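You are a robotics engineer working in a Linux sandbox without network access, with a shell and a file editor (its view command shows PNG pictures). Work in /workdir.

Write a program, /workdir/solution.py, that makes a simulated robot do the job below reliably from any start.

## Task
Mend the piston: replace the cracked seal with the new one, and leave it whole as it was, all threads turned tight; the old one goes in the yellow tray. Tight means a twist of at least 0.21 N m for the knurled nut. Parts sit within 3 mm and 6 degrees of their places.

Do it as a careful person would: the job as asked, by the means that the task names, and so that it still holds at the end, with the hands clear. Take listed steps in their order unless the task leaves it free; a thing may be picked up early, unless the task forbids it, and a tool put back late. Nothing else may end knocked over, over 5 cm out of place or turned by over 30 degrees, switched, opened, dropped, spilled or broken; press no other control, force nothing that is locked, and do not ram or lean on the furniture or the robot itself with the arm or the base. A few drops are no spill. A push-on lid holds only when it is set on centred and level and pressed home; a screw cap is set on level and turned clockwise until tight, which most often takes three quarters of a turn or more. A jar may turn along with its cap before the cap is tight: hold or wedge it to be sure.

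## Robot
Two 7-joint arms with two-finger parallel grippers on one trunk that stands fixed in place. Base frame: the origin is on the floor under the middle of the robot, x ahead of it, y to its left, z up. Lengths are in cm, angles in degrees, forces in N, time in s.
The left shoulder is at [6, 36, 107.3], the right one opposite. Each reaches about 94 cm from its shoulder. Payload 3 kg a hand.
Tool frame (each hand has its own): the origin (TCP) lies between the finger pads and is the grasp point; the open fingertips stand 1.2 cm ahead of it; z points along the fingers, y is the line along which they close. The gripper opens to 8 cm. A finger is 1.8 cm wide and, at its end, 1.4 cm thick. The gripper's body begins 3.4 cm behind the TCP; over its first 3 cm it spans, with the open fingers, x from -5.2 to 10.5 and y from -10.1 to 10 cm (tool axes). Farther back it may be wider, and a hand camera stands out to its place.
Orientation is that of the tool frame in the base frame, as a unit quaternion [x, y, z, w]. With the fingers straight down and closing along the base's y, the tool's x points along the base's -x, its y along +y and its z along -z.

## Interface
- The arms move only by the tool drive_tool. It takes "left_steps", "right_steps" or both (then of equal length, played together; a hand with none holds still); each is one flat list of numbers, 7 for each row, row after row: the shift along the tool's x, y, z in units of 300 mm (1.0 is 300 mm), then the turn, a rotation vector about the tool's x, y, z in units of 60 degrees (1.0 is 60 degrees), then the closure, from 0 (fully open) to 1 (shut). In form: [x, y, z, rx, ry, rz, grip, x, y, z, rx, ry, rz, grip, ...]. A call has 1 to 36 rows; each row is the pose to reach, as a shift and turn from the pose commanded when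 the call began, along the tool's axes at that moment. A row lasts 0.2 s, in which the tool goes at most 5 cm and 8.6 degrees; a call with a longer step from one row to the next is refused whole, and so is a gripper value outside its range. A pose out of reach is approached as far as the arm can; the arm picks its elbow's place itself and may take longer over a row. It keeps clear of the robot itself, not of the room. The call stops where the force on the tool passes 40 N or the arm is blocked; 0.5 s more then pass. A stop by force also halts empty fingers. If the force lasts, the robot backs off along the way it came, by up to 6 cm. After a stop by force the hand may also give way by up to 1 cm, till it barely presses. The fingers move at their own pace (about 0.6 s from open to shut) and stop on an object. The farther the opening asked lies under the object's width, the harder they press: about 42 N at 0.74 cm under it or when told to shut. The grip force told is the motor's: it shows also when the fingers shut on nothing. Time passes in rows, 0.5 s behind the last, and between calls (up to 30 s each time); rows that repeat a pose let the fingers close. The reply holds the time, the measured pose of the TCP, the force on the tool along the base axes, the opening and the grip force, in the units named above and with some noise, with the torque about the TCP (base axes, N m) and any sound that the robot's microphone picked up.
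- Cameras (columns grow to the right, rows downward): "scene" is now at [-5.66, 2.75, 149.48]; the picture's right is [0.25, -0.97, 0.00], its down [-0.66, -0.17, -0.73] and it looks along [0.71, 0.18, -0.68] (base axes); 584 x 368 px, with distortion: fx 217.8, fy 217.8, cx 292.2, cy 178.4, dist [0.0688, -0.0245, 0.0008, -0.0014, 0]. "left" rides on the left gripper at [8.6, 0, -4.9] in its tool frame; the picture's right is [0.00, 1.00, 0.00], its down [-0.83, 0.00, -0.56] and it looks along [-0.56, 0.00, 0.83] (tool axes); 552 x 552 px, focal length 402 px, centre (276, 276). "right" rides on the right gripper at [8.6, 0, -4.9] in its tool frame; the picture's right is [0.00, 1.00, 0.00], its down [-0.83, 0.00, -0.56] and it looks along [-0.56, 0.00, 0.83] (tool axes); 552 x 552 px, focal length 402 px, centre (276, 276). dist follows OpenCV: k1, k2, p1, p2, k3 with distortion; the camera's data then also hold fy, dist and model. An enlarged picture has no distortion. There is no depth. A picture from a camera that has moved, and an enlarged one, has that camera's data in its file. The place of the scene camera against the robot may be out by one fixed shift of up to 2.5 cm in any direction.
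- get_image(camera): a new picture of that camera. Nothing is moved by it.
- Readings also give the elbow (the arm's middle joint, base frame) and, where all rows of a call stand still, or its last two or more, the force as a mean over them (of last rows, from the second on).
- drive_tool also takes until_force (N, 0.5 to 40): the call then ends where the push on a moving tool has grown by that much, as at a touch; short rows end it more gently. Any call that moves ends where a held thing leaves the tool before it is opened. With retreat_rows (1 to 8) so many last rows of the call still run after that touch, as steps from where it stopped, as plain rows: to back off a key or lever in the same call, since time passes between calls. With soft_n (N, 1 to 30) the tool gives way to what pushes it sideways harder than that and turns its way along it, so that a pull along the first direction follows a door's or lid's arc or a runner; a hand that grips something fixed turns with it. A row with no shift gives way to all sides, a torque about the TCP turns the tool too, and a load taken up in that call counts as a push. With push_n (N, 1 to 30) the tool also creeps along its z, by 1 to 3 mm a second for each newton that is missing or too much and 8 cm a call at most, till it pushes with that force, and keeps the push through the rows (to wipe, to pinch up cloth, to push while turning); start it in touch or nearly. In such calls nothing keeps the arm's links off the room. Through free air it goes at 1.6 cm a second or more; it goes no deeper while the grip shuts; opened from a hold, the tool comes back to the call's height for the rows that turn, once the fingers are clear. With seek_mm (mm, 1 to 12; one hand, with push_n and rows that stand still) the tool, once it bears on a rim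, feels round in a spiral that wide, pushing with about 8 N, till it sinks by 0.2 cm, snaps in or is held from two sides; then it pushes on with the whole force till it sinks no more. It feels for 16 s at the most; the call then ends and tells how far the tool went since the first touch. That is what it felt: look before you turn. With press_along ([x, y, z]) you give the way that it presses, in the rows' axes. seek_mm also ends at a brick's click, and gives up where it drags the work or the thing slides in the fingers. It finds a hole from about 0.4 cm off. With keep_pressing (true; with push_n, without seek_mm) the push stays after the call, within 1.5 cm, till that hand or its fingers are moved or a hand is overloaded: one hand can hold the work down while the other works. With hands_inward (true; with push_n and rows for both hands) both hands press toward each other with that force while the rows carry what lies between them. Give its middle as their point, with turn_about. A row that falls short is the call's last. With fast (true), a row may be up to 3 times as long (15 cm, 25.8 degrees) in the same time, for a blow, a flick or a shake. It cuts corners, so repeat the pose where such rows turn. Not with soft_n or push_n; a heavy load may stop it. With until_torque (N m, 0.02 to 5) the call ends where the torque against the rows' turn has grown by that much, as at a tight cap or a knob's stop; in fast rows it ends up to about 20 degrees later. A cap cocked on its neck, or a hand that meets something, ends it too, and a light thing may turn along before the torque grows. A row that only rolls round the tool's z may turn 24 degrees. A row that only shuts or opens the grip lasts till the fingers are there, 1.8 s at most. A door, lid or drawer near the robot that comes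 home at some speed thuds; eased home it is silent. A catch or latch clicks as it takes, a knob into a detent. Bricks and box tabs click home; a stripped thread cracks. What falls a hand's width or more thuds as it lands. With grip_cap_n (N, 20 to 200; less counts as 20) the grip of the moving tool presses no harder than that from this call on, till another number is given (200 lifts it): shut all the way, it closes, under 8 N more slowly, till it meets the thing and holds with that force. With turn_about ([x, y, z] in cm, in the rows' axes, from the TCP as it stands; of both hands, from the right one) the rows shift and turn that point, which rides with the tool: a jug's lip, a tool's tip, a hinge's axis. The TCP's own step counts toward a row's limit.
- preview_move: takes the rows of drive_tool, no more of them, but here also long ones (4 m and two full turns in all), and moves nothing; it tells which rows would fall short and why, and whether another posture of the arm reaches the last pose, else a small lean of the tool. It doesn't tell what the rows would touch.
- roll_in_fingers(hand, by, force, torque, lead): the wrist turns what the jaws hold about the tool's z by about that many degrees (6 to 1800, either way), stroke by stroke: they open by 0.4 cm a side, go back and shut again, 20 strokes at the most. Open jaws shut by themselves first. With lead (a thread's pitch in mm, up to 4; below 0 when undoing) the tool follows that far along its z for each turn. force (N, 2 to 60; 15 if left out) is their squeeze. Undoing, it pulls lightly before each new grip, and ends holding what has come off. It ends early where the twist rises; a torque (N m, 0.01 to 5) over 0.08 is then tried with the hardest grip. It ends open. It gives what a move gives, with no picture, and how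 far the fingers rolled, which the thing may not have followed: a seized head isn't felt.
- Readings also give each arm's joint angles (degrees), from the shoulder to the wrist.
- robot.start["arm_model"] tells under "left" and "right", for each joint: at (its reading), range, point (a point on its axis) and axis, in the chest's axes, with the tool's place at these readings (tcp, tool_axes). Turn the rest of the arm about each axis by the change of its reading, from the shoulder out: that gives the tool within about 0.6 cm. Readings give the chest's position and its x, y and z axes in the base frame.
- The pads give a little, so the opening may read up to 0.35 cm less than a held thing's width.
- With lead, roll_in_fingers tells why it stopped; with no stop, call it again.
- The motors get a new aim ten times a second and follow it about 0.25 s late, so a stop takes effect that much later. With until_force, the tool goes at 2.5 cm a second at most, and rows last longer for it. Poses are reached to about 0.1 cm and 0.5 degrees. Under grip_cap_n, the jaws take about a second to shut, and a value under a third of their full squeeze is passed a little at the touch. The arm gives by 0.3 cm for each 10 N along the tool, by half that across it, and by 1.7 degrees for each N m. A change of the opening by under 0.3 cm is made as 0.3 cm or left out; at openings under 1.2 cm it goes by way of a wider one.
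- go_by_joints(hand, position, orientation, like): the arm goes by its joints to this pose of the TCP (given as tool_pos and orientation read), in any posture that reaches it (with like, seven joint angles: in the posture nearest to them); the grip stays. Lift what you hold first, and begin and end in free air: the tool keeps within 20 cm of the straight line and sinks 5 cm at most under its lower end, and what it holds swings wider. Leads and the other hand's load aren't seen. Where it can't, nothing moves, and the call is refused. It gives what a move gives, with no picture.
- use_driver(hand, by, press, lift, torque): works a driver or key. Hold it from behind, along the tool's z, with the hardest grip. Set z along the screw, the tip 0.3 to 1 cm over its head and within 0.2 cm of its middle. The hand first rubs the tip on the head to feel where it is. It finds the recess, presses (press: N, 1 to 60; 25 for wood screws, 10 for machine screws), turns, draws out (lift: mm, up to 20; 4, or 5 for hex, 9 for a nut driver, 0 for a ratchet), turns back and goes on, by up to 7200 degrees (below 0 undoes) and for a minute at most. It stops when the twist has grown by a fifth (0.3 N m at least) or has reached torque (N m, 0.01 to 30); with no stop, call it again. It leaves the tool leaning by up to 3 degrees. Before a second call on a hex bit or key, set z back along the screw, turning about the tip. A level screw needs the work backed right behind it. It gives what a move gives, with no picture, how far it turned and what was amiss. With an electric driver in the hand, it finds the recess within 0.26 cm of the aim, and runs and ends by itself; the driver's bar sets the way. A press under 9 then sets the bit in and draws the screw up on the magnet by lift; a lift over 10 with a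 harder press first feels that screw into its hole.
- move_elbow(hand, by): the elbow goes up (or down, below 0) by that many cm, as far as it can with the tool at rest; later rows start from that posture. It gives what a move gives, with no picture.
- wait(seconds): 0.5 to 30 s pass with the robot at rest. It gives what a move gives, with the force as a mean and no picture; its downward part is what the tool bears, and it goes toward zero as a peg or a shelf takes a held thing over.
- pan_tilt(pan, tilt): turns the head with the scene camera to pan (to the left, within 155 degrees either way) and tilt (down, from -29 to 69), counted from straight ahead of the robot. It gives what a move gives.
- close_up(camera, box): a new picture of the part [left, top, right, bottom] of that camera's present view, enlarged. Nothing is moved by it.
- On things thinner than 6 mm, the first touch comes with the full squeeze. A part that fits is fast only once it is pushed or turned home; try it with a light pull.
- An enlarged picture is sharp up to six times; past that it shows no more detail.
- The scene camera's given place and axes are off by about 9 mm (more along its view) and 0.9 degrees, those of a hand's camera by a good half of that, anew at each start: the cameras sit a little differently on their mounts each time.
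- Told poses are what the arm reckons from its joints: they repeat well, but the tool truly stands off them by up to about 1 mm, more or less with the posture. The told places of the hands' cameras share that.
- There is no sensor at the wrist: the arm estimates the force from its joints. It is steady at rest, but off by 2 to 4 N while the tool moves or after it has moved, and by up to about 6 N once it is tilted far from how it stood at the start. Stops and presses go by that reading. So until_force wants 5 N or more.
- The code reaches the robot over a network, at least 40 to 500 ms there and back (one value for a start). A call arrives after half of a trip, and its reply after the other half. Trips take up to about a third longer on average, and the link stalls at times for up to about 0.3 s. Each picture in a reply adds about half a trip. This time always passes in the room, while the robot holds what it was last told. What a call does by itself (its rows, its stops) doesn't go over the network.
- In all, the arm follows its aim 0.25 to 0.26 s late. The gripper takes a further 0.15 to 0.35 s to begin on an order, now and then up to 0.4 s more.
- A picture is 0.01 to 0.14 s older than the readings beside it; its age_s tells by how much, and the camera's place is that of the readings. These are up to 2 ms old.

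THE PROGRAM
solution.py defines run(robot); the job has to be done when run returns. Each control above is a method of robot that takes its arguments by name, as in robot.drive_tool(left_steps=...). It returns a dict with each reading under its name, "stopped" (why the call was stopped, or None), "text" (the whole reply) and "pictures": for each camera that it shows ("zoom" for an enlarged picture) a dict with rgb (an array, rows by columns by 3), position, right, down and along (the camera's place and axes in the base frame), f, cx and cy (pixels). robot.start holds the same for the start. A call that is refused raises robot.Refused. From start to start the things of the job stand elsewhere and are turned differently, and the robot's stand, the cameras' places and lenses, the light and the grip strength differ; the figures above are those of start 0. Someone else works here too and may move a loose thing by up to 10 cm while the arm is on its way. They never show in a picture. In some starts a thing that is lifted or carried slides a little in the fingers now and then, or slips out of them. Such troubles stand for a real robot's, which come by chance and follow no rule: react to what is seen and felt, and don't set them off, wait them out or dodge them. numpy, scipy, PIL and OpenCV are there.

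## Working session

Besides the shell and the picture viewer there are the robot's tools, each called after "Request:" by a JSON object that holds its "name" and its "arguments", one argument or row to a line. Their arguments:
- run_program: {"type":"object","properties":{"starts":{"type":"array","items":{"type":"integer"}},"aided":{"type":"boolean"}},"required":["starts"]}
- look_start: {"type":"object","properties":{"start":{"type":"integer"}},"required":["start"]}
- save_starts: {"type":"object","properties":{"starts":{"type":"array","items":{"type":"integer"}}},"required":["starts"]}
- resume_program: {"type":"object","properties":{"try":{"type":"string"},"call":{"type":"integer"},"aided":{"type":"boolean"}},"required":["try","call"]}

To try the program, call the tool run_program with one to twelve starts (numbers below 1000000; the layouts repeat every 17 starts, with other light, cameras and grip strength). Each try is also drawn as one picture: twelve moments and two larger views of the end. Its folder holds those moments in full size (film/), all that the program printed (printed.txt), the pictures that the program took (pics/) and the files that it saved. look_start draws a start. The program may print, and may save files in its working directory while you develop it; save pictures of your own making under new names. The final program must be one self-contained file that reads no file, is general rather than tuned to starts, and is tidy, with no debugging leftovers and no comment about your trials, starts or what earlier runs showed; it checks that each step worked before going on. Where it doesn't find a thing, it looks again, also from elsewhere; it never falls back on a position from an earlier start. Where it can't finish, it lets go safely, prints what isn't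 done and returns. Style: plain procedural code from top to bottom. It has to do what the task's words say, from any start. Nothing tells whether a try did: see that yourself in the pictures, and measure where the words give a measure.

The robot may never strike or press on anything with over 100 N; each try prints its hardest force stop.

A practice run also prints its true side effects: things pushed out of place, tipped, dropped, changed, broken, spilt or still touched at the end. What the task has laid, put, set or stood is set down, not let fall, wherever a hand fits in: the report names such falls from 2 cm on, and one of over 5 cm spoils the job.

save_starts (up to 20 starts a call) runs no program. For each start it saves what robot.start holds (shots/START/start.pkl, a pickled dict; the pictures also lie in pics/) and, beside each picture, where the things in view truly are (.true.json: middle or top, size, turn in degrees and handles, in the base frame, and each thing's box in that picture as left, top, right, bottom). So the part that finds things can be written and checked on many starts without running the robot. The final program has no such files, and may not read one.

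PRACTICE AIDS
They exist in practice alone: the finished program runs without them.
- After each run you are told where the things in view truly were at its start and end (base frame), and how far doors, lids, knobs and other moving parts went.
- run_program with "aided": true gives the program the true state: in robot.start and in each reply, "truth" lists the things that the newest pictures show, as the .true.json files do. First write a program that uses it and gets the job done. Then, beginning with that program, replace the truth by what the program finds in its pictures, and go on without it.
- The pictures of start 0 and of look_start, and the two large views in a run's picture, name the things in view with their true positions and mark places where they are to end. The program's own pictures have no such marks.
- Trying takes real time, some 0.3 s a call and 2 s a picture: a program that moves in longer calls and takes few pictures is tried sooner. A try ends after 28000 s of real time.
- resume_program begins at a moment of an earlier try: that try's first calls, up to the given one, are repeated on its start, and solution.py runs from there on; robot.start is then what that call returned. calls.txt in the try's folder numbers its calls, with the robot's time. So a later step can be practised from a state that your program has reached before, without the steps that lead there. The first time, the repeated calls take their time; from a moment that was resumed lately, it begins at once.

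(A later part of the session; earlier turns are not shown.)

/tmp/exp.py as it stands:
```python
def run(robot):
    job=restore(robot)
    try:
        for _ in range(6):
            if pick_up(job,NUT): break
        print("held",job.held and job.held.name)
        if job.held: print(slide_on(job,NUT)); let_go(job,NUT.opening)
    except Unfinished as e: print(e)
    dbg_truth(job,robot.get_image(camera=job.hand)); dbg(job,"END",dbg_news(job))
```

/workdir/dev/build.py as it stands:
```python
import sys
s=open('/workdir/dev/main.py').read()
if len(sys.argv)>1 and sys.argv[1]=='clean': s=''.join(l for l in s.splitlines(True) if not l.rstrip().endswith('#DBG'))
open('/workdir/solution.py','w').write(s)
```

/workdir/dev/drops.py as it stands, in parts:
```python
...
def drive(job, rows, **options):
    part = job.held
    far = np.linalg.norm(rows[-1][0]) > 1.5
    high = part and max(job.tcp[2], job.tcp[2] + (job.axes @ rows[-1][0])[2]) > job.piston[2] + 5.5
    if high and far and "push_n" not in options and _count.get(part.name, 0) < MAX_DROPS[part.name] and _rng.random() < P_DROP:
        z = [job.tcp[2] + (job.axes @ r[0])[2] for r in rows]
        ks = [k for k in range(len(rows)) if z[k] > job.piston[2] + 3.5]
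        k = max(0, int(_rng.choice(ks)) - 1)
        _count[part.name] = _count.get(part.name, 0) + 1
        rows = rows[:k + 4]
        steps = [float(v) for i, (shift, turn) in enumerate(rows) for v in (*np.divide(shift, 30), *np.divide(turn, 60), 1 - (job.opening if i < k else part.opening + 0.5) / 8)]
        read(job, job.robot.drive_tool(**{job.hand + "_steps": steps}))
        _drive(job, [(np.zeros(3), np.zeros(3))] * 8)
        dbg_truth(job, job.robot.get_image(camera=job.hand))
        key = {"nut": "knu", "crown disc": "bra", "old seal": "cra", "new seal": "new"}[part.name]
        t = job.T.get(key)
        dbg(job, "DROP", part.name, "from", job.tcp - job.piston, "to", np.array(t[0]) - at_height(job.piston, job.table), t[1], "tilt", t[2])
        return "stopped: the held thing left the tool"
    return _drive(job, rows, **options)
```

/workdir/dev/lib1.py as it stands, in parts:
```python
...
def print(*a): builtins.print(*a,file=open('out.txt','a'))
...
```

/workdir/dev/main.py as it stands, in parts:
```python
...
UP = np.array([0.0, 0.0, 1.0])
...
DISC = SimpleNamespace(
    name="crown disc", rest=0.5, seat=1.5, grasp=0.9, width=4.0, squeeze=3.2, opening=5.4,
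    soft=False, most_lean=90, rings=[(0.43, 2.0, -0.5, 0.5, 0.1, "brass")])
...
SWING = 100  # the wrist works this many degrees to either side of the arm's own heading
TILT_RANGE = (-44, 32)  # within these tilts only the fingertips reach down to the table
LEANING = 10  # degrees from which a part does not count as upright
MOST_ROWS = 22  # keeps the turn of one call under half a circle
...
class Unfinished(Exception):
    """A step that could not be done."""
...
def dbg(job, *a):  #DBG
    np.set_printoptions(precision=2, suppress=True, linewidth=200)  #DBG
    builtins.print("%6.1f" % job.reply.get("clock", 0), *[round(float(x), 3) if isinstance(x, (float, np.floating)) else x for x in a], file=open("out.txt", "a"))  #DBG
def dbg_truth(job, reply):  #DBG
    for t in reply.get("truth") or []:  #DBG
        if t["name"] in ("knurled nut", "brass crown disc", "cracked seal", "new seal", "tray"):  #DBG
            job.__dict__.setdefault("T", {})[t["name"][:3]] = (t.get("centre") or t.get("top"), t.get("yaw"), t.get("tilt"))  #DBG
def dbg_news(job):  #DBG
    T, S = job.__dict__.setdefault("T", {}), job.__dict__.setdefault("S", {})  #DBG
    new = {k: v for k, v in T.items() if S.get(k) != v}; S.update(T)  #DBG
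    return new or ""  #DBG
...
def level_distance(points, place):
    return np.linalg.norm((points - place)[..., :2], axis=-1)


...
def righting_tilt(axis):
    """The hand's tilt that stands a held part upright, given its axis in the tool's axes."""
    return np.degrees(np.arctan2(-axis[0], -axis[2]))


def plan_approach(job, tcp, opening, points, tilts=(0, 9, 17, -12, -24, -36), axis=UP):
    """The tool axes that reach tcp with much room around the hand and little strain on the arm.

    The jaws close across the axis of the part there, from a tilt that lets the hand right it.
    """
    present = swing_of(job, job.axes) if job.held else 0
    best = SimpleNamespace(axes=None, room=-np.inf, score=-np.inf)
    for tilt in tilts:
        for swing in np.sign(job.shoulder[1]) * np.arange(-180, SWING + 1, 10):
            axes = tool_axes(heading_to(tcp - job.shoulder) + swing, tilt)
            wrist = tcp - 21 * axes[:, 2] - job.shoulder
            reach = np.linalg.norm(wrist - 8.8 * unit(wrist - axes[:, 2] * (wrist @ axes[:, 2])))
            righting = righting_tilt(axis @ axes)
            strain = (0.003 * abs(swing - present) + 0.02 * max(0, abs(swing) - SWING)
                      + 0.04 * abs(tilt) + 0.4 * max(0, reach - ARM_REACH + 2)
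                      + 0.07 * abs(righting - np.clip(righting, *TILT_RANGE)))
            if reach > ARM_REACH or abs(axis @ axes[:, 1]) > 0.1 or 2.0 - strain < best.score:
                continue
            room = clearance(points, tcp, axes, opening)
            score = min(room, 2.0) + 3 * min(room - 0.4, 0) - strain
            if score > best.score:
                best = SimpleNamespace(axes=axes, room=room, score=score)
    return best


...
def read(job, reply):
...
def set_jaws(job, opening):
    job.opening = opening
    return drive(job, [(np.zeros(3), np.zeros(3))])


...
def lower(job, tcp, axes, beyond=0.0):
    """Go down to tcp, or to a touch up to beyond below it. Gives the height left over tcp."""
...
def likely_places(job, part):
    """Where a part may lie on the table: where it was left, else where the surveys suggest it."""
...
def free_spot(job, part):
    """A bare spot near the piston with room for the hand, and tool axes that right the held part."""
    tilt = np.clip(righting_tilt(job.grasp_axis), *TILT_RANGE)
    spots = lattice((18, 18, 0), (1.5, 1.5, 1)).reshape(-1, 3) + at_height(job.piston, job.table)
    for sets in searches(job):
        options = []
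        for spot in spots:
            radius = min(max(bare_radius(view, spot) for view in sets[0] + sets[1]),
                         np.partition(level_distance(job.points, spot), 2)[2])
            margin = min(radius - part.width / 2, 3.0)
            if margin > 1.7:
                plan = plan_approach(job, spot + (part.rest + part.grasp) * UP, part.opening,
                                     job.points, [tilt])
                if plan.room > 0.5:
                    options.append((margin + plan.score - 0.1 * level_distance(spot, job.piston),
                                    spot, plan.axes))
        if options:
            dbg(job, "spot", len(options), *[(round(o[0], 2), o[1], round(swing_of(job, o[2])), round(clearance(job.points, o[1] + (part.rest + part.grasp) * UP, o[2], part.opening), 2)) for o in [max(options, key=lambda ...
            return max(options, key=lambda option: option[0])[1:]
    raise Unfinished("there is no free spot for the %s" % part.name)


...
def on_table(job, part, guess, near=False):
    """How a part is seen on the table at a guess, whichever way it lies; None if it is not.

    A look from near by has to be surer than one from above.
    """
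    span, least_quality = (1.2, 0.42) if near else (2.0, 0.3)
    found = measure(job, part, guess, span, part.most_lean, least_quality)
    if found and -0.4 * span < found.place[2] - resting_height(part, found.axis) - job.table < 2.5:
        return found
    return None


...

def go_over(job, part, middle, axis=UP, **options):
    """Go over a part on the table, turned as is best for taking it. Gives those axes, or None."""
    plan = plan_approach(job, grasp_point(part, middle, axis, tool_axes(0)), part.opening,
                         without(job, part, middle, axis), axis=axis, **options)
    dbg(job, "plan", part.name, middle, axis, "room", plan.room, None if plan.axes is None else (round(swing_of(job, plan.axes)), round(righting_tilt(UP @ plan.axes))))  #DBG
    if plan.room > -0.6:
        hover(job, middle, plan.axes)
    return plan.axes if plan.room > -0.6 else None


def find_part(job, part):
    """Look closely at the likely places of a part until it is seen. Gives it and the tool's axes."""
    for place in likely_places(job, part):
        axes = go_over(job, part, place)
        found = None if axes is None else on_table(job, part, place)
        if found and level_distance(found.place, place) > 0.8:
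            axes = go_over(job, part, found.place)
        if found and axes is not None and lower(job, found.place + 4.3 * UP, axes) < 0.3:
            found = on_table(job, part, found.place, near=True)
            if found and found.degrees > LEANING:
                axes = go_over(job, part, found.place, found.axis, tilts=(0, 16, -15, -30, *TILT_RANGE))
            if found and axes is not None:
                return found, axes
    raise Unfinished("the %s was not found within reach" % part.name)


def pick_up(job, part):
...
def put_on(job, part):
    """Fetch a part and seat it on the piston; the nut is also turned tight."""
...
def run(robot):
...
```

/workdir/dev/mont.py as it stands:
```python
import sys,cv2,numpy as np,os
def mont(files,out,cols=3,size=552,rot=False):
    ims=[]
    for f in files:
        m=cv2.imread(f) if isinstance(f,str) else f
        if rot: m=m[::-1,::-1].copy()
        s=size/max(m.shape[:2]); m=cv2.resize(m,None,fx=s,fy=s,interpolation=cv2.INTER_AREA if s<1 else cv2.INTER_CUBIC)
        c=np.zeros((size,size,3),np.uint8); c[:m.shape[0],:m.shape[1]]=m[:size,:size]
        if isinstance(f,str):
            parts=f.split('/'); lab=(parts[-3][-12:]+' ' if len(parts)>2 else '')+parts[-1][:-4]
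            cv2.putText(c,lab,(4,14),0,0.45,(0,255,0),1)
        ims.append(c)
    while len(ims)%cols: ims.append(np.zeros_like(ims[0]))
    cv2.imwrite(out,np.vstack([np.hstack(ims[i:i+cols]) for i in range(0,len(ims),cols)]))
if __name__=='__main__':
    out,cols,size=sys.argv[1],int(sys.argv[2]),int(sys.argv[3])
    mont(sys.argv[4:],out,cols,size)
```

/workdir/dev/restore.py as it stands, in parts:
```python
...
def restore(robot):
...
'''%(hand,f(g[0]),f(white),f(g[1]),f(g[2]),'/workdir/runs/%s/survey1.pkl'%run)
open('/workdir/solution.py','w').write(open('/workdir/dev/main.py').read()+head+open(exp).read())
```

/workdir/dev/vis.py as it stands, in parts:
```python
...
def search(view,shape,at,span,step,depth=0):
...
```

```bash
cd /workdir && awk '/== refit the crown/{f=1} f' runs/031_start133/out.txt | cut -c1-190 | head -24; ls runs/031_start132/film runs/031_start132/pics | tail -30 | tr '\n' ' '; python - <<'EOF'
import glob,re,subprocess
def last(run,k):
    z=sorted(glob.glob('/workdir/runs/%s/pics/*_left.png'%run)+glob.glob('/workdir/runs/%s/pics/*_right.png'%run),key=lambda p:int(re.findall(r'(\d+)_[lr]',p.split('/')[-1])[0]))
    return [z[i] for i in k]
f=last('031_start132',[-18,-12,-6])+last('031_start129',[-18,-12,-9])
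subprocess.run(['python','/workdir/dev/mont.py','/tmp/m.png','3','552']+f)
EOF
```

```text
 412.5 == refit the crown disc
 412.5 find crown disc [50.29 36.49 74.53] 0.54 
 412.5 plan crown disc [50.29 36.49 74.53] [0. 0. 1.] room 0.804 (81, 0)
 420.4   fit 24 crown disc [50.05 36.35 74.82] off [-0.24 -0.14  0.29] lean 0.38 q 0.513 
 427.2   fit 25 crown disc [50.03 36.34 74.58] off [-0.02 -0.01 -0.24] lean 0.181 q 0.749 
 434.9 gripped crown disc [50.   36.32 75.48] 4.03 36.8 {'bra': ([50.0, 36.4, 74.5], -50.0, 0)}
 441.7     @ [75.36 23.87 88.2 ] F [0.7, 1.1, 2.2] Tz -0.1 w 5.94 0.1 ['heard: thud'] {'bra': ([64.0, 33.3, 74.5], -102.0, 1)}
 444.4 DROP crown disc from [0.1  0.09 6.58] to [-11.29   9.56   0.47] -102.0 tilt 0
 448.4 NOT HELD crown disc 3.25 0.1
 451.2 NOT HELD crown disc 3.25 0.1
 455.1   fit 26 crown disc [76.26 23.9  81.97] off [ 0.97  0.16 -1.65] lean 4.293 q 0.136 {'bra': ([64.0, 33.3, 74.5], -102.0, 0)}
 458.8   fit 27 crown disc [76.11 24.41 81.84] off [ 0.82  0.67 -1.79] lean 2.778 q 0.144 
 474.1 survey [75.29 23.74 81.63] 1690 303 
 474.1 find crown disc [64.04 33.24 74.53] 0.636 
 474.1 plan crown disc [64.04 33.24 74.53] [0. 0. 1.] room 3.155 (8, 0)
 479.1   fit 28 crown disc [63.89 33.36 74.84] off [-0.14  0.12  0.31] lean 0.15 q 0.714 
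 485.7   fit 29 crown disc [63.89 33.38 74.57] off [ 0.    0.02 -0.27] lean 0.232 q 0.747 
 493.8 gripped crown disc [63.93 33.34 75.52] 3.98 40.9 
 498.9   fit 30 crown disc [75.29 23.79 87.1 ] off [-0.    0.   -0.14] lean 0.141 q 0.763 {'bra': ([75.4, 23.7, 87.1], -102.0, 0)}
 504.5 slid crown disc [75.29 23.66 84.14] -0.068 {'bra': ([75.3, 23.6, 83.1], -102.0, 0)}
 508.6   fit 31 crown disc [75.25 23.71 83.22] off [-0.04 -0.03 -0.41] lean 0.26 q 0.732 
 508.6 == refit and tighten the nut
 508.6 plan nut [70.86 14.91 74.96] [0. 0. 1.] room 2.202 (62, 0)
 513.3   fit 32 nut [71.19 15.22 74.56] off [ 0.33  0.3  -0.4 ] lean 26.604 q 0.519 
294_zoom.json 294_zoom.png 298_zoom.json 298_zoom.png 303_zoom.json 303_zoom.png 306_left.json 306_left.png 308_left.json 308_left.png 310_left.json 310_left.png 312_left.json 312_left.png 314_left.json 314_left.png 316_left.json 316_left.png 322_left.json 322_left.png 324_left.json 324_left.png 326_left.json 326_left.png 328_left.json 328_left.png 330_left.json 330_left.png 332_left.json 332_left.png 
```

View /tmp/m.png

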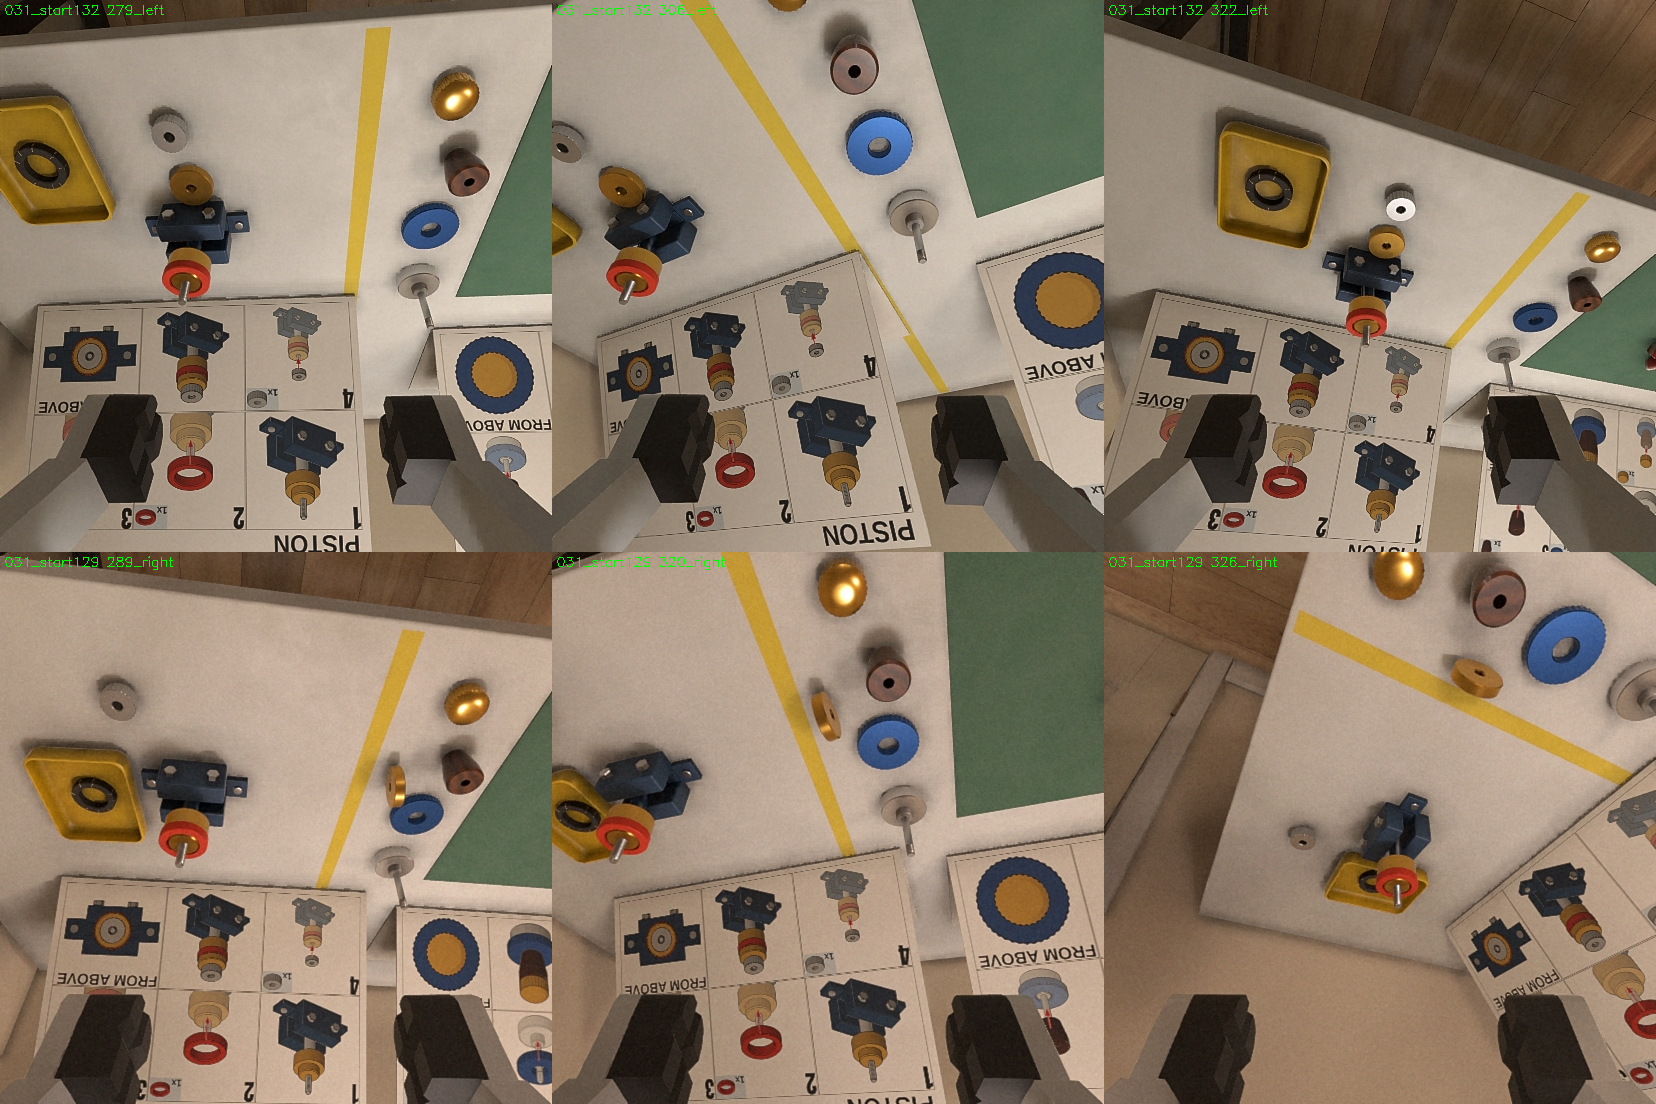

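```bash
cd /workdir && for d in runs/015_* runs/019_* runs/024_*; do grep -H -E "left the tool|NOT HELD|thud" $d/out.txt | grep -v "86\.[0-9]* *\] F.*w 3\.[3-5]" | sed -e 's/runs\///' -e 's/\/out.txt//' -e 's/F \[.*\] Tz [-0-9.]*//' -e "s/stopped in row//" -e "s/the held thing //"| cut -c1-190; done | head -60
```

```text
015_start15: 247.3     @ [65.6  27.67 77.53]  w 3.02 1.4 [' 22 (left hand): left the tool'] {'bra': ([65.8, 27.6, 74.5], -43.0, 0)}
015_start15: 250.7 NOT HELD crown disc 3.23 0.1
015_start15: 254.0 NOT HELD crown disc 3.23 0.1
015_start16: 291.9     @ [63.15 21.37 76.98]  w 3.53 0.1 [' 1 (left hand): left the tool'] 
015_start16: 297.1 NOT HELD new seal 3.53 0.1
015_start16: 338.0     @ [63.19 21.2  75.47]  w 3.53 3.3 [' 1 (left hand): left the tool'] {'new': ([63.3, 21.2, 74.5], -78.0, 0)}
015_start16: 339.1     @ [63.16 21.26 78.18]  w 3.57 3.0 [' 2 (left hand): left the tool'] {'new': ([63.2, 21.3, 77.2], -78.0, 0)}
015_start16: 448.0     @ [70.77 20.63 83.88]  w 3.22 0.1 [' 5 (left hand): left the tool'] {'bra': ([70.9, 20.7, 74.5], -32.0, 0)}
015_start16: 452.7 NOT HELD crown disc 3.22 0.0
015_start53: 294.7 NOT HELD new seal 3.65 0.1
015_start53: 396.1     @ [79.03 11.8  81.92]  w 1.98 0.0 [' 4 (left hand): left the tool'] {'knu': ([78.8, 11.2, 74.8], -15.0, 0)}
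015_start53: 400.5 NOT HELD nut 1.98 0.0
019_start109: 294.4     @ [61.46 27.11 88.16]  w 3.54 0.0 ['heard: thud', ' 8 (left hand): left the tool'] {'new': ([59.7, 26.0, 76.2], -68.0, 99)}
019_start109: 298.4 NOT HELD new seal 3.54 0.0
019_start109: 341.1     @ [69.1  26.71 88.23]  w 3.54 0.1 ['heard: thud', ' 5 (left hand): left the tool'] {'new': ([65.4, 26.0, 74.9], -113.0, 170)}
019_start109: 345.2 NOT HELD new seal 3.54 0.0
019_start109: 348.1 NOT HELD new seal 3.54 0.0
019_start110: 240.5     @ [ 70.12 -21.55  86.16]  w 2.91 12.2 [' 8 (right hand): left the tool'] {'cra': ([70.1, -21.6, 85.7], -90.0, 0)}
019_start110: 245.2 NOT HELD old seal 3.56 0.0
019_start111: 211.3     @ [62.78 33.3  85.48]  w 3.21 0.1 ['heard: thud', ' 6 (left hand): left the tool'] {'bra': ([62.6, 33.3, 75.3], -100.0, 0)}
019_start111: 214.1 NOT HELD crown disc 3.21 0.1
019_start111: 216.9 NOT HELD crown disc 3.21 0.0
024_start16: 312.7     @ [63.2  21.4  88.25]  w 3.04 2.8 [' 8 (left hand): left the tool'] {'new': ([63.2, 21.4, 87.2], -79.0, 1)}
024_start16: 313.9     @ [63.21 21.39 88.27]  w 3.53 0.1 ['heard: thud'] {'new': ([63.2, 21.4, 74.5], -79.0, 0)}
024_start16: 316.9 NOT HELD new seal 3.53 0.0
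024_start16: 360.4     @ [63.18 21.35 79.17]  w 3.57 3.1 [' 3 (left hand): left the tool'] {'new': ([63.2, 21.4, 78.2], -78.0, 0)}
```

```bash
cd /workdir && python - <<'EOF'
s=open('dev/main.py').read()
s=s.replace('''TILT_RANGE = (-44, 32)  # within these tilts only the fingertips reach down to the table
''','''TILTS = (0, 9, 17, 25, 32, -12, -24, -36, -44)  # with these only the fingertips reach the table
''')
s=s.replace("tilts=(0, 9, 17, -12, -24, -36), axis=UP","tilts=TILTS, axis=UP")
s=s.replace("np.clip(righting, *TILT_RANGE)","np.clip(righting, min(TILTS), max(TILTS))")
s=s.replace("np.clip(righting_tilt(job.grasp_axis), *TILT_RANGE)","np.clip(righting_tilt(job.grasp_axis), min(TILTS), max(TILTS))")
s=s.replace("def go_over(job, part, middle, axis=UP, **options):","def go_over(job, part, middle, axis=UP):").replace("axis=axis, **options)","axis=axis)")
old=s[s.index("    for place in likely_places(job, part):"):s.index("    raise Unfinished(\"the %s was not found within reach")]
new='''    for place in likely_places(job, part):
        axes = go_over(job, part, place)
        if axes is None and go_over(job, part, place + 3 * UP) is None:  # it may stand on its edge
            continue
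        found = on_table(job, part, place)
        if found and (axes is None or level_distance(found.place, place) > 0.8):
            axes = go_over(job, part, found.place, found.axis if found.degrees > 60 else UP)
        if found and axes is not None and lower(job, found.place + 4.3 * UP, axes) < 0.3:
            found = on_table(job, part, found.place, near=True)
            if found and found.degrees > LEANING:
                axes = go_over(job, part, found.place, found.axis)
            if found and axes is not None:
                return found, axes
'''
s=s.replace(old,new)
open('dev/main.py','w').write(s)
EOF
grep -n "TILT_RANGE" dev/main.py; awk '$2>401 && $2<408' runs/031_start132/calls.txt; echo; awk '$2>395 && $2<401' runs/031_start129/calls.txt
cat > /tmp/exp3.py <<'EOF'
def run(robot):
    job=restore(robot)
    try:
        set_jaws(job,5.6)
        put_on(job,DISC); print("disc ok")
    except Unfinished as e: print(e)
    dbg_truth(job,robot.get_image(camera=job.hand)); dbg(job,"END",dbg_news(job))
EOF
python dev/restore.py 031_start132 /tmp/exp3.py
```

```text
228 401.8 s wait
229 403.3 s wait
230 404.8 s wait
231 406.3 s drive_tool
232 407.5 s drive_tool
233 407.9 s close_up

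238 395.6 s wait
239 396.9 s wait
240 398.2 s wait
241 399.5 s drive_tool
242 400.6 s drive_tool
243 400.7 s close_up
```

Request:
{"name": "resume_program", "arguments": {
  "try": "031_start132",
  "call": 230,
  "aided": true
}}

```text
start 132: the program ran to its end; ended at 515 s after 62 calls; force stops 0; side effects: none; picture: runs/032_start132/film.png
truly, at the start (base frame, cm): new seal middle [77.1, 33.1, 74.5], turned 149.0 degrees; brass crown disc middle [75.3, 23.7, 83.1], turned -45.0 degrees; knurled nut middle [75.3, 23.7, 84.4], turned -45.0 degrees; cracked seal middle [75.3, 23.7, 82.1], turned -45.0 degrees; tray top [78.1, 9.1, 74.4], turned -44.0 degrees; walnut tamper grip middle [53.0, 37.5, 75.8], turned -45.0 degrees; blue levelling collar middle [59.3, 42.3, 74.5], turned -45.0 degrees; brass pommel middle [50.1, 31.7, 74.9], turned -45.0 degrees; red towel middle [37.5, 63.4, 76.2], its own corners [[34.0, 59.0, 74.3], [45.9, 56.8, 75.3], [45.7, 61.9, 74.3], [27.9, 70.1, 74.3]], 22% lying open; tamping disc middle [65.2, 48.6, 77.7], turned -45.0 degrees; door middle [47.5, -54.6, 99.9], turned to 0.0 degrees (shut 0.0, open 100.0); yellow tray middle [78.1, 9.1, 75.1], turned -44.0 degrees
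truly, at the end (base frame, cm): new seal middle [75.3, 23.7, 82.1], turned 149.0 degrees; brass crown disc middle [75.3, 23.6, 83.1], turned -132.0 degrees; knurled nut middle [67.7, 16.1, 74.8], turned -46.0 degrees; cracked seal middle [78.4, 8.8, 74.9], turned -45.0 degrees; tray top [78.1, 8.9, 74.4], turned -44.0 degrees; yellow tray middle [78.1, 8.9, 75.1], turned -44.0 degrees; leaflet middle [93.7, 37.1, 87.3], turned -45.0 degrees; blue levelling collar middle [59.3, 42.3, 74.5], turned -45.0 degrees; walnut tamper grip middle [53.0, 37.5, 75.8], turned -45.0 degrees; brass pommel middle [50.1, 31.7, 74.9], turned -45.0 degrees; tamping disc middle [65.2, 48.6, 77.7], turned -45.0 degrees; door middle [47.5, -54.6, 99.9], turned to 0.0 degrees (shut 0.0, open 100.0)
truly, parts that move: door turns from 0 (shut) to 100 (open) degrees: 0 at the start, 0 to 0 on the way, 0 at the end
disc ok
```

```bash
cd /workdir && cat runs/032_start132/out.txt | cut -c1-200 | head -40; python dev/restore.py 031_start129 /tmp/exp3.py
```

```text
 427.4 squared -12.2 [10.1, 33.7, 0.0, 87.2, 0.0, 59.2, -0.1] [-0.03  0.02  0.02]
 427.4 survey [75.29 23.67 81.65] 2224 478 {'new': ([75.3, 23.7, 82.1], 149.0, 0), 'bra': ([71.4, 20.5, 74.5], -124.0, 0), 'knu': ([67.7, 16.1, 74.8], -46.0, 0), 'cra': ([78.4, 8.8, 74.9], -45.0, 0), 
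 427.4 find crown disc [71.29 20.42 74.55] 0.588 
 427.4 plan crown disc [71.29 20.42 74.55] [0. 0. 1.] room -0.092 (47, 25)
 435.0   fit 1 crown disc [71.41 20.43 74.8 ] off [0.12 0.01 0.25] lean 0.149 q 0.718 
 442.3   fit 2 crown disc [71.41 20.44 74.56] off [ 0.    0.01 -0.24] lean 0.065 q 0.71 
 449.4 gripped crown disc [71.38 20.43 75.74] 4.04 29.3 
 451.8 spot 47 (np.float64(2.93), array([64.79, 23.67, 74.05]), 38, np.float64(2.37))
 458.2 free True tilt 24.972 for 24.972
 469.7     @ [64.78 23.65 75.73] F [0.4, -1.8, -1.0] Tz 0.14 w 4.04 29.4 ['stopped in row 8 (left hand): the force on the tool changed by as much as was asked'] {'bra': ([64.8, 23.7, 74.5], -132.0, 0)
 469.7 set down crown disc [64.78 23.65 75.73] -0.014 
 475.3   fit 3 crown disc [64.77 23.61 74.84] off [-0.02 -0.06  0.29] lean 0.168 q 0.732 
 475.3 plan crown disc [64.77 23.61 74.84] [0. 0. 1.] room 2.408 (-2, 0)
 481.8   fit 4 crown disc [64.8  23.65 74.84] off [0.03 0.04 0.  ] lean 0.041 q 0.67 
 489.1   fit 5 crown disc [64.78 23.62 74.6 ] off [-0.02 -0.03 -0.25] lean 0.073 q 0.742 
 497.6 gripped crown disc [64.8  23.62 75.54] 4.04 28.2 {'bra': ([64.8, 23.6, 74.5], -132.0, 0)}
 502.8   fit 6 crown disc [75.3  23.57 87.17] off [ 0.04 -0.06 -0.1 ] lean 0.066 q 0.764 {'bra': ([75.3, 23.6, 87.2], -132.0, 0)}
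 509.4     @ [75.28 23.68 84.15] F [-0.6, -1.1, -2.0] Tz 0.28 w 4.04 28.1 ['stopped in row 8 (left hand): the force on the tool changed by as much as was asked'] {'bra': ([75.3, 23.6, 83.1], -132.0, 0
 509.4 slid crown disc [75.28 23.68 84.15] -0.045 
 513.7   fit 7 crown disc [75.26 23.63 83.22] off [-0.03 -0.04 -0.43] lean 0.075 q 0.748 
 513.7 END 
```

Request:
{"name": "resume_program", "arguments": {
  "try": "031_start129",
  "call": 240,
  "aided": true
}}

```text
start 129: the program ran to its end; ended at 584 s after 94 calls; force stops 0; side effects: none; picture: runs/033_start129/film.png
truly, at the start (base frame, cm): new seal middle [59.0, -19.4, 74.5], turned 169.0 degrees; brass crown disc middle [70.0, -21.5, 83.1], turned -90.0 degrees; knurled nut middle [70.0, -21.5, 84.4], turned -90.0 degrees; cracked seal middle [70.0, -21.5, 82.1], turned -90.0 degrees; tray top [72.5, -32.3, 74.4], turned -87.0 degrees; brass pommel middle [57.8, 2.0, 74.9], turned -90.0 degrees; walnut tamper grip middle [64.0, 4.0, 75.8], turned -90.0 degrees; blue levelling collar middle [71.8, 3.0, 74.5], turned -90.0 degrees; yellow tray middle [72.5, -32.3, 75.1], turned -87.0 degrees
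truly, at the end (base frame, cm): new seal middle [70.0, -21.5, 82.1], turned 169.0 degrees; brass crown disc middle [70.0, -21.5, 83.1], turned 49.0 degrees; knurled nut middle [60.9, -27.5, 74.8], turned -131.0 degrees; cracked seal middle [72.5, -32.1, 74.9], turned -7.0 degrees; tray top [72.7, -32.3, 74.4], turned -87.0 degrees; yellow tray middle [72.7, -32.3, 75.1], turned -87.0 degrees; blue levelling collar middle [71.8, 3.0, 74.5], turned -90.0 degrees; leaflet middle [98.2, -18.8, 87.3], turned -89.0 degrees; walnut tamper grip middle [64.0, 4.0, 75.8], turned -90.0 degrees; brass pommel middle [57.8, 2.0, 74.9], turned -90.0 degrees; tamping disc middle [80.5, 3.3, 77.7], turned -90.0 degrees
disc ok
```

```bash
cd /workdir && cat runs/033_start129/out.txt | cut -c1-200 | head -50; python dev/mont.py /tmp/m.png 6 320 runs/032_start132/fit*.jpg runs/033_start129/fit*.jpg
```

```text
 415.6 survey [ 69.88 -21.48  81.61] 1778 224 {'new': ([70.0, -21.5, 82.1], 169.0, 0), 'bra': ([66.6, -1.5, 76.0], 10.0, 90), 'knu': ([60.9, -27.5, 74.8], -131.0, 0), 'cra': ([72.5, -32.1, 74.9], -7.0
 415.6 find crown disc [58.13  1.77 74.51] 0.391 
 415.6 plan crown disc [58.13  1.77 74.51] [0. 0. 1.] room 2.042 (23, 17)
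 422.8   fit 1 crown disc [59.    2.98 72.39] off [ 0.87  1.21 -2.12] lean 2.605 q 0.325 
 422.8 changes [[72.38, -31.98, 75.01], [58.629999999999995, -19.48, 75.01], [76.63, -25.48, 75.01], [60.379999999999995, -27.23, 75.01], [66.13, -1.9800000000000004, 75.01], [78.88, -32.9800000000000
 422.8 plan crown disc [ 72.38 -31.98  75.01] [0. 0. 1.] room 0.601 (-59, 0)
 434.5   fit 2 crown disc [ 71.25 -32.98  77.45] off [-1.13 -1.    2.44] lean 91.081 q 0.314 
 434.5 plan crown disc [ 71.25 -32.98  77.45] [ 0.7   0.71 -0.02] room 0.756 (30, 17)
 448.6   fit 3 crown disc [ 71.49 -32.11  77.78] off [0.24 0.87 0.33] lean 42.705 q 0.372 
 448.6 plan crown disc [ 58.63 -19.48  75.01] [0. 0. 1.] room 2.628 (-25, 0)
 459.2   fit 4 crown disc [ 58.6  -19.5   75.05] off [-0.03 -0.02  0.04] lean 2.156 q 0.0 
 459.2 plan crown disc [ 76.63 -25.48  75.01] [0. 0. 1.] room 0.305 (146, 9)
 470.8   fit 5 crown disc [ 75.39 -27.6   76.03] off [-1.24 -2.12  1.02] lean 81.333 q 0.309 
 470.8 plan crown disc [ 75.39 -27.6   76.03] [-0.23 -0.96  0.15] room -0.731 (64, 25)
 470.8 plan crown disc [ 60.38 -27.23  75.01] [0. 0. 1.] room 2.278 (-4, 0)
 481.2   fit 6 crown disc [ 60.47 -27.21  74.89] off [ 0.09  0.02 -0.12] lean 3.732 q 0.001 
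 481.2 plan crown disc [66.13 -1.98 75.01] [0. 0. 1.] room -0.637 (17, 0)
 481.2 plan crown disc [66.13 -1.98 78.01] [0. 0. 1.] room 2.11 (77, 0)
 490.5   fit 7 crown disc [66.46 -1.55 76.17] off [0.33 0.43 1.16] lean 90.053 q 0.719 
 490.5 plan crown disc [66.46 -1.55 76.17] [-0.17  0.99 -0.  ] room 0.715 (87, -12)
 501.9   fit 8 crown disc [66.5  -1.59 75.99] off [ 0.04 -0.03 -0.18] lean 90.016 q 0.678 
 501.9 plan crown disc [66.5  -1.59 75.99] [ 0.17 -0.99 -0.  ] room 0.433 (87, 9)
 520.5 gripped crown disc [66.51 -1.58 76.28] 4.04 34.3 {'bra': ([66.5, -1.6, 76.0], 10.0, 90)}
 522.6 spot 94 (np.float64(2.26), array([ 62.38, -15.48,  74.01]), 87, np.float64(2.1))
 530.1 free True tilt -44.0 for -81.053
 540.9     @ [ 62.39 -15.31  75.8 ] F [-1.8, 0.8, 0.5] Tz 0.11 w 4.04 34.7 ['stopped in row 8 (right hand): the force on the tool changed by as much as was asked'] {'bra': ([62.4, -15.6, 75.5], 44.0, 
 540.9 set down crown disc [ 62.39 -15.31  75.8 ] 0.015 
 546.5   fit 9 crown disc [ 62.57 -15.4   74.78] off [0.19 0.08 0.27] lean 0.3 q 0.761 {'bra': ([62.7, -15.4, 74.5], 49.0, 180)}
 546.5 plan crown disc [ 62.57 -15.4   74.78] [0. 0. 1.] room 2.325 (-43, 9)
 554.8   fit 10 crown disc [ 62.58 -15.32  74.77] off [ 0.01  0.08 -0.  ] lean 0.244 q 0.671 
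 561.4   fit 11 crown disc [ 62.59 -15.34  74.51] off [ 0.   -0.03 -0.26] lean 0.05 q 0.722 
 568.8 gripped crown disc [ 62.56 -15.33  75.5 ] 3.96 41.7 
 573.4   fit 12 crown disc [ 69.86 -21.48  87.12] off [-0.03  0.   -0.1 ] lean 0.074 q 0.735 {'bra': ([70.0, -21.5, 87.2], 49.0, 180)}
 578.9 slid crown disc [ 69.91 -21.44  84.11] -0.086 {'bra': ([70.0, -21.5, 83.1], 49.0, 180)}
 583.3   fit 13 crown disc [ 69.89 -21.49  83.13] off [ 0.01 -0.01 -0.48] lean 0.324 q 0.673 
 583.3 END 
```

View /tmp/m.png

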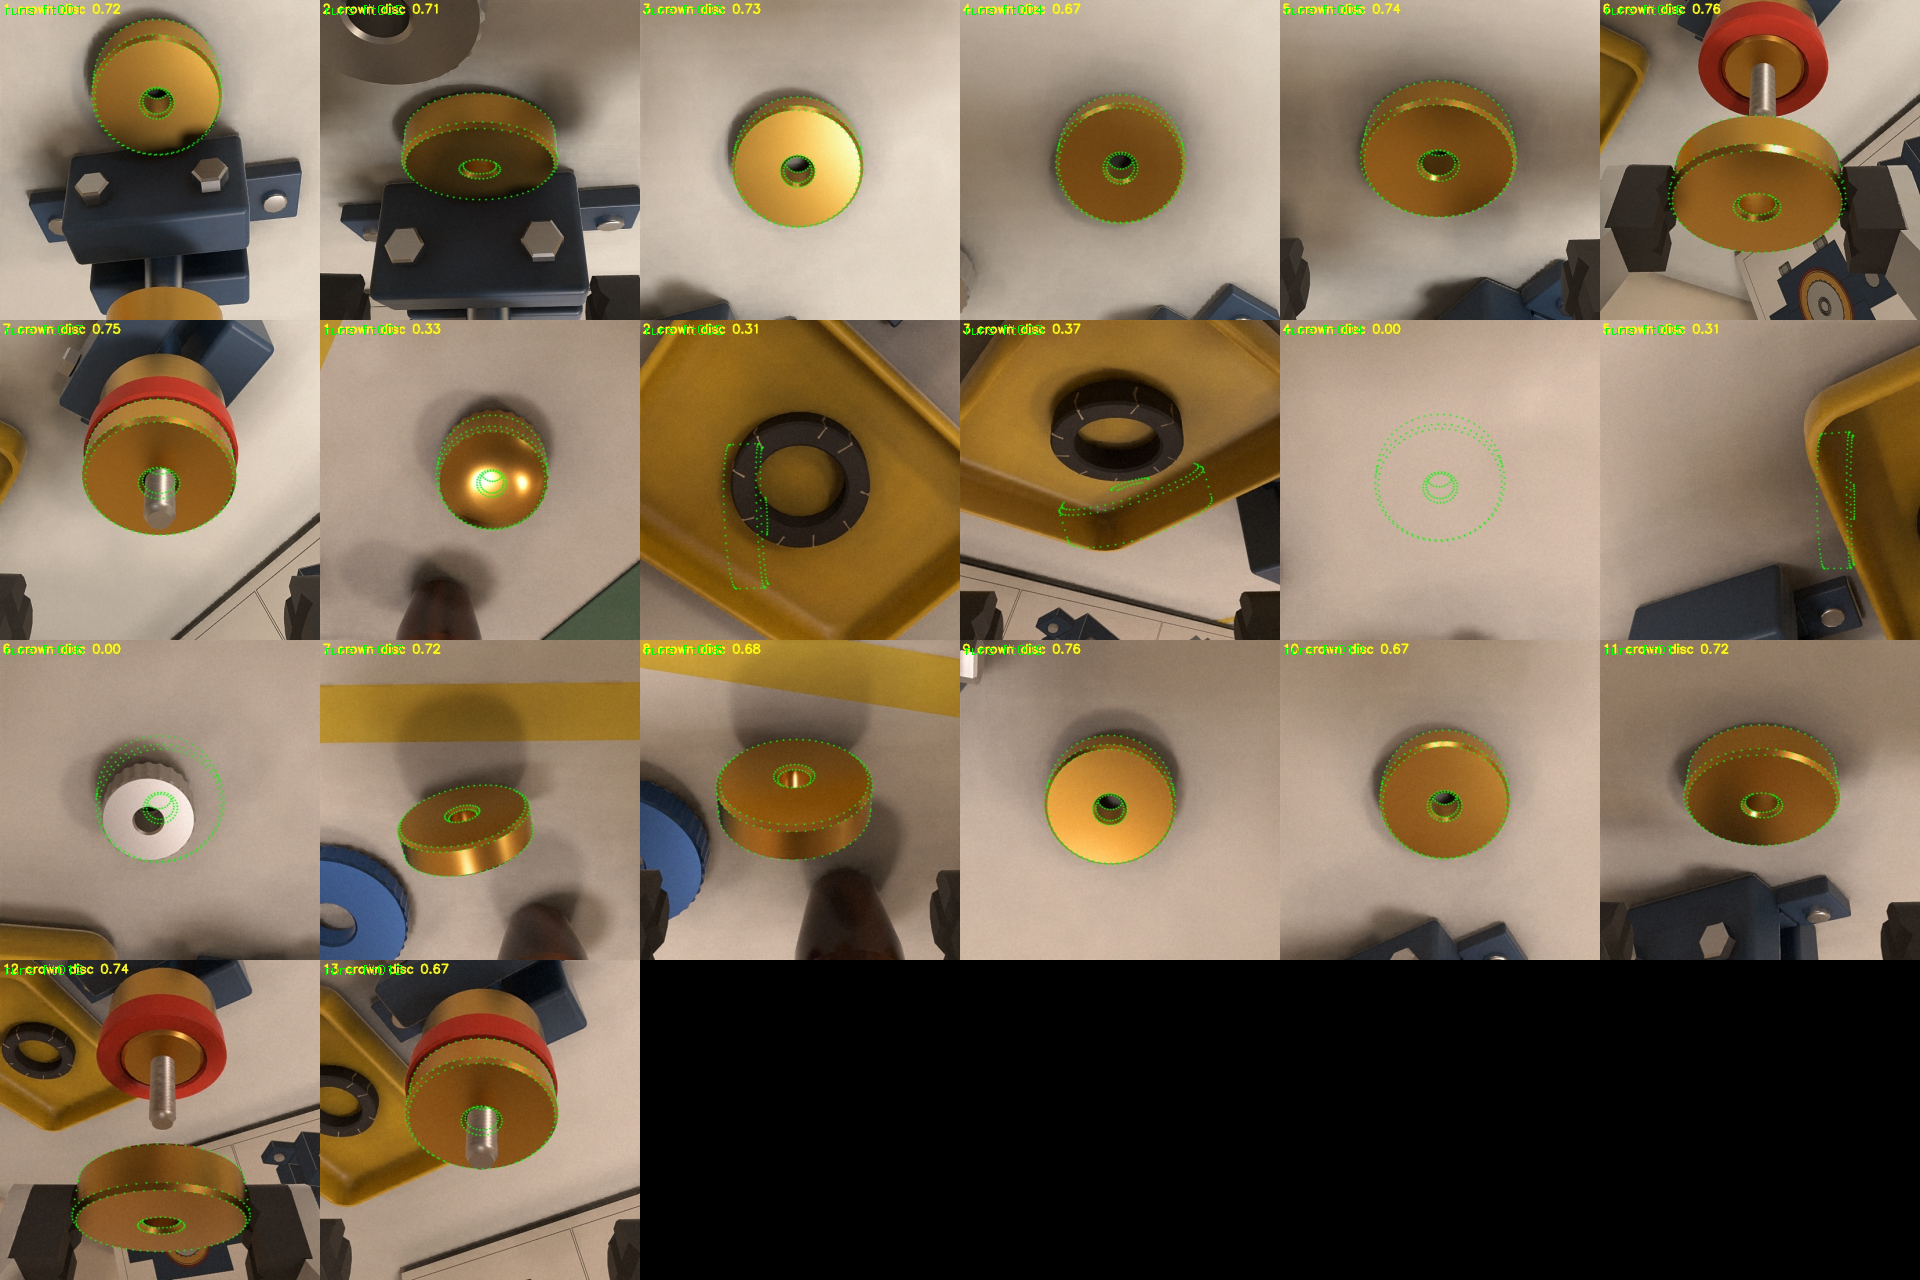

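```bash
cd /workdir && python - <<'EOF'
import re,glob,numpy as np,collections
D=collections.defaultdict(list)
for f in glob.glob('runs/031_*/out.txt')+glob.glob('runs/024_*/out.txt'):
    L=open(f).read().split('\n')
    for i,l in enumerate(L):
        m=re.search(r'fit \d+ (nut|crown disc|old seal|new seal) \[(.*?)\].*lean ([\d.]+) q ([\d.]+)',l)
        if not m: continue
        z=float(m[2].split()[2]); nxt=[x for x in L[i+1:i+4] if ' fit ' in x or 'gripped' in x]
        if z<78: kind='near' if nxt and 'gripped' in nxt[0] else 'hover'
        else: kind='piston/held'
        D[m[1],kind].append(float(m[4]))
for k in sorted(D): print(k,len(D[k]),np.round(sorted(D[k])[:26],2))
EOF
```

```text
('crown disc', 'hover') 39 [0.   0.   0.09 0.2  0.26 0.29 0.3  0.32 0.34 0.41 0.43 0.44 0.45 0.46
 0.5  0.51 0.52 0.6  0.61 0.63 0.63 0.64 0.64 0.65 0.65 0.66]
('crown disc', 'near') 19 [0.58 0.66 0.67 0.68 0.69 0.7  0.7  0.72 0.72 0.72 0.72 0.73 0.73 0.73
 0.75 0.75 0.75 0.76 0.77]
('crown disc', 'piston/held') 59 [0.09 0.11 0.11 0.12 0.13 0.13 0.13 0.14 0.14 0.14 0.14 0.14 0.15 0.15
 0.15 0.16 0.17 0.18 0.18 0.18 0.66 0.67 0.7  0.7  0.7  0.71]
('new seal', 'hover') 27 [0.   0.   0.   0.   0.   0.12 0.52 0.56 0.56 0.57 0.57 0.57 0.57 0.58
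 0.58 0.58 0.58 0.59 0.59 0.59 0.6  0.6  0.6  0.6  0.61 0.62]
('new seal', 'near') 19 [0.56 0.57 0.58 0.58 0.59 0.59 0.6  0.6  0.6  0.61 0.61 0.61 0.62 0.62
 0.63 0.63 0.63 0.64 0.65]
('new seal', 'piston/held') 34 [0.   0.   0.   0.   0.42 0.48 0.5  0.52 0.52 0.53 0.54 0.54 0.54 0.55
 0.55 0.56 0.56 0.56 0.56 0.57 0.57 0.57 0.58 0.58 0.58 0.58]
('nut', 'hover') 49 [0.1  0.12 0.12 0.12 0.25 0.29 0.32 0.44 0.44 0.45 0.45 0.45 0.48 0.49
 0.5  0.52 0.53 0.53 0.54 0.55 0.55 0.55 0.56 0.56 0.56 0.57]
('nut', 'near') 26 [0.48 0.61 0.61 0.61 0.62 0.62 0.64 0.66 0.66 0.66 0.67 0.67 0.67 0.67
 0.68 0.68 0.68 0.68 0.68 0.68 0.69 0.69 0.7  0.7  0.72 0.72]
('nut', 'piston/held') 213 [0.18 0.21 0.24 0.26 0.26 0.29 0.3  0.3  0.52 0.54 0.55 0.55 0.57 0.58
 0.59 0.59 0.59 0.59 0.6  0.6  0.6  0.6  0.61 0.61 0.62 0.62]
('old seal', 'hover') 5 [0.6  0.62 0.62 0.63 0.64]
('old seal', 'near') 1 [0.61]
('old seal', 'piston/held') 23 [0.15 0.16 0.16 0.17 0.24 0.25 0.52 0.53 0.54 0.54 0.54 0.55 0.55 0.56
 0.56 0.57 0.57 0.57 0.57 0.57 0.57 0.59 0.59]
```

```bash
cd /workdir && sed -i 's/span, least_quality = (1.2, 0.42) if near else (2.0, 0.3)/span, least_quality = (1.2, 0.44) if near else (2.0, 0.33)/' dev/main.py && python dev/build.py clean && wc -l solution.py && awk 'length>100 {print FILENAME": "FNR": "$0}' solution.py; python - <<'EOF'
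import ast,re,collections
src=open('/workdir/solution.py').read(); t=ast.parse(src)
names=collections.Counter(n.id for n in ast.walk(t) if isinstance(n,ast.Name) and isinstance(n.ctx,ast.Load))
for n in t.body:
    if isinstance(n,ast.FunctionDef):
        if not names[n.name]: print('unused fn',n.name)
        loads={x.id for x in ast.walk(n) if isinstance(x,ast.Name) and isinstance(x.ctx,ast.Load)}
        for x in ast.walk(n):
            if isinstance(x,ast.Name) and isinstance(x.ctx,ast.Store) and x.id not in loads and x.id!='_': print(n.name,'unused local',x.id)
            if isinstance(x,ast.arg) and x.arg not in loads: print(n.name,'unused arg',x.arg)
    elif isinstance(n,ast.Assign):
        for x in ast.walk(n.targets[0]):
            if isinstance(x,ast.Name) and not names[x.id]: print('unused const',x.id)
st=set(re.findall(r'job\.(\w+)',src)); print({k:len(re.findall(r'job\.%s\b'%k,src)) for k in sorted(st)})
EOF
```

```text
1305 solution.py
solution.py: 225:         scores.append(sample(colour_map(view, colour), pixels).mean(1) / share_in_picture(view, pixels))
solution.py: 301:     """Fit the rings, upright or from a guess of their lean. Gives their pose and the fit's quality."""
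solution.py: 314:         return ((project(view, points @ tipped(pose).T + pose[:3]) - edges) * normals).sum(1) / scale
solution.py: 375:         old, new = (sample(smoothed(view, 1.0)[:FINGER_ROW], project(view, ground)) for view in views)
solution.py: 403:         inside, border = (beyond < 0) * np.where(beyond > -2, 1, 0.3), (beyond >= 0) & (beyond < 1.8)
solution.py: 439:                                         seen.shape[::-1], flags=cv2.INTER_LINEAR | cv2.WARP_INVERSE_MAP)
solution.py: 442:             np.minimum(layer, (local_mean(seen * other) - mean * other_mean) / (both + 1e-5), out=layer)
solution.py: 717:             reply = job.robot.close_up(camera="scene", box=np.r_[corner, corner + size // 6].tolist())
solution.py: 804:         for offset in (np.zeros(3), 5 * along(heading + side + 90), 4 * along(heading + side) + 3 * UP):
solution.py: 839:         place, score = max((search_level(views[:2], part.rings, middle, 36, taken) for views in sets),
solution.py: 843:         yield from (place for place in changes(job, sets) if level_distance(taken, place).min() > 2.5)
solution.py: 866:     """A bare spot near the piston with room for the hand, and tool axes that right the held part."""
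solution.py: 941:     """Look closely at the likely places of a part until it is seen. Gives it and the tool's axes."""
solution.py: 1091:     """Where in the tray to set the old seal down, in its middle if there is room, and the tool axes."""
solution.py: 1158:     """Level the held part and bring it onto the piston's axis at a height. Gives the tool's axes."""
solution.py: 1164:         axes = Rotation.from_rotvec(found.degrees * unit(np.cross(found.axis, UP)), True).as_matrix() @ axes
sight_piston unused local score
unscrew_nut unused local stroke
screw_on_nut unused local stroke
unused fn run
{'axes': 28, 'camera': 3, 'first_views': 4, 'fresh': 4, 'grasp': 8, 'grasp_axis': 4, 'hand': 13, 'heading': 16, 'held': 11, 'left_at': 4, 'mount': 3, 'opening': 6, 'piston': 55, 'points': 16, 'reply': 8, 'robot': 10, 'shoulder': 9, 'table': 13, 'tcp': 27, 'views': 6, 'white': 4}
```

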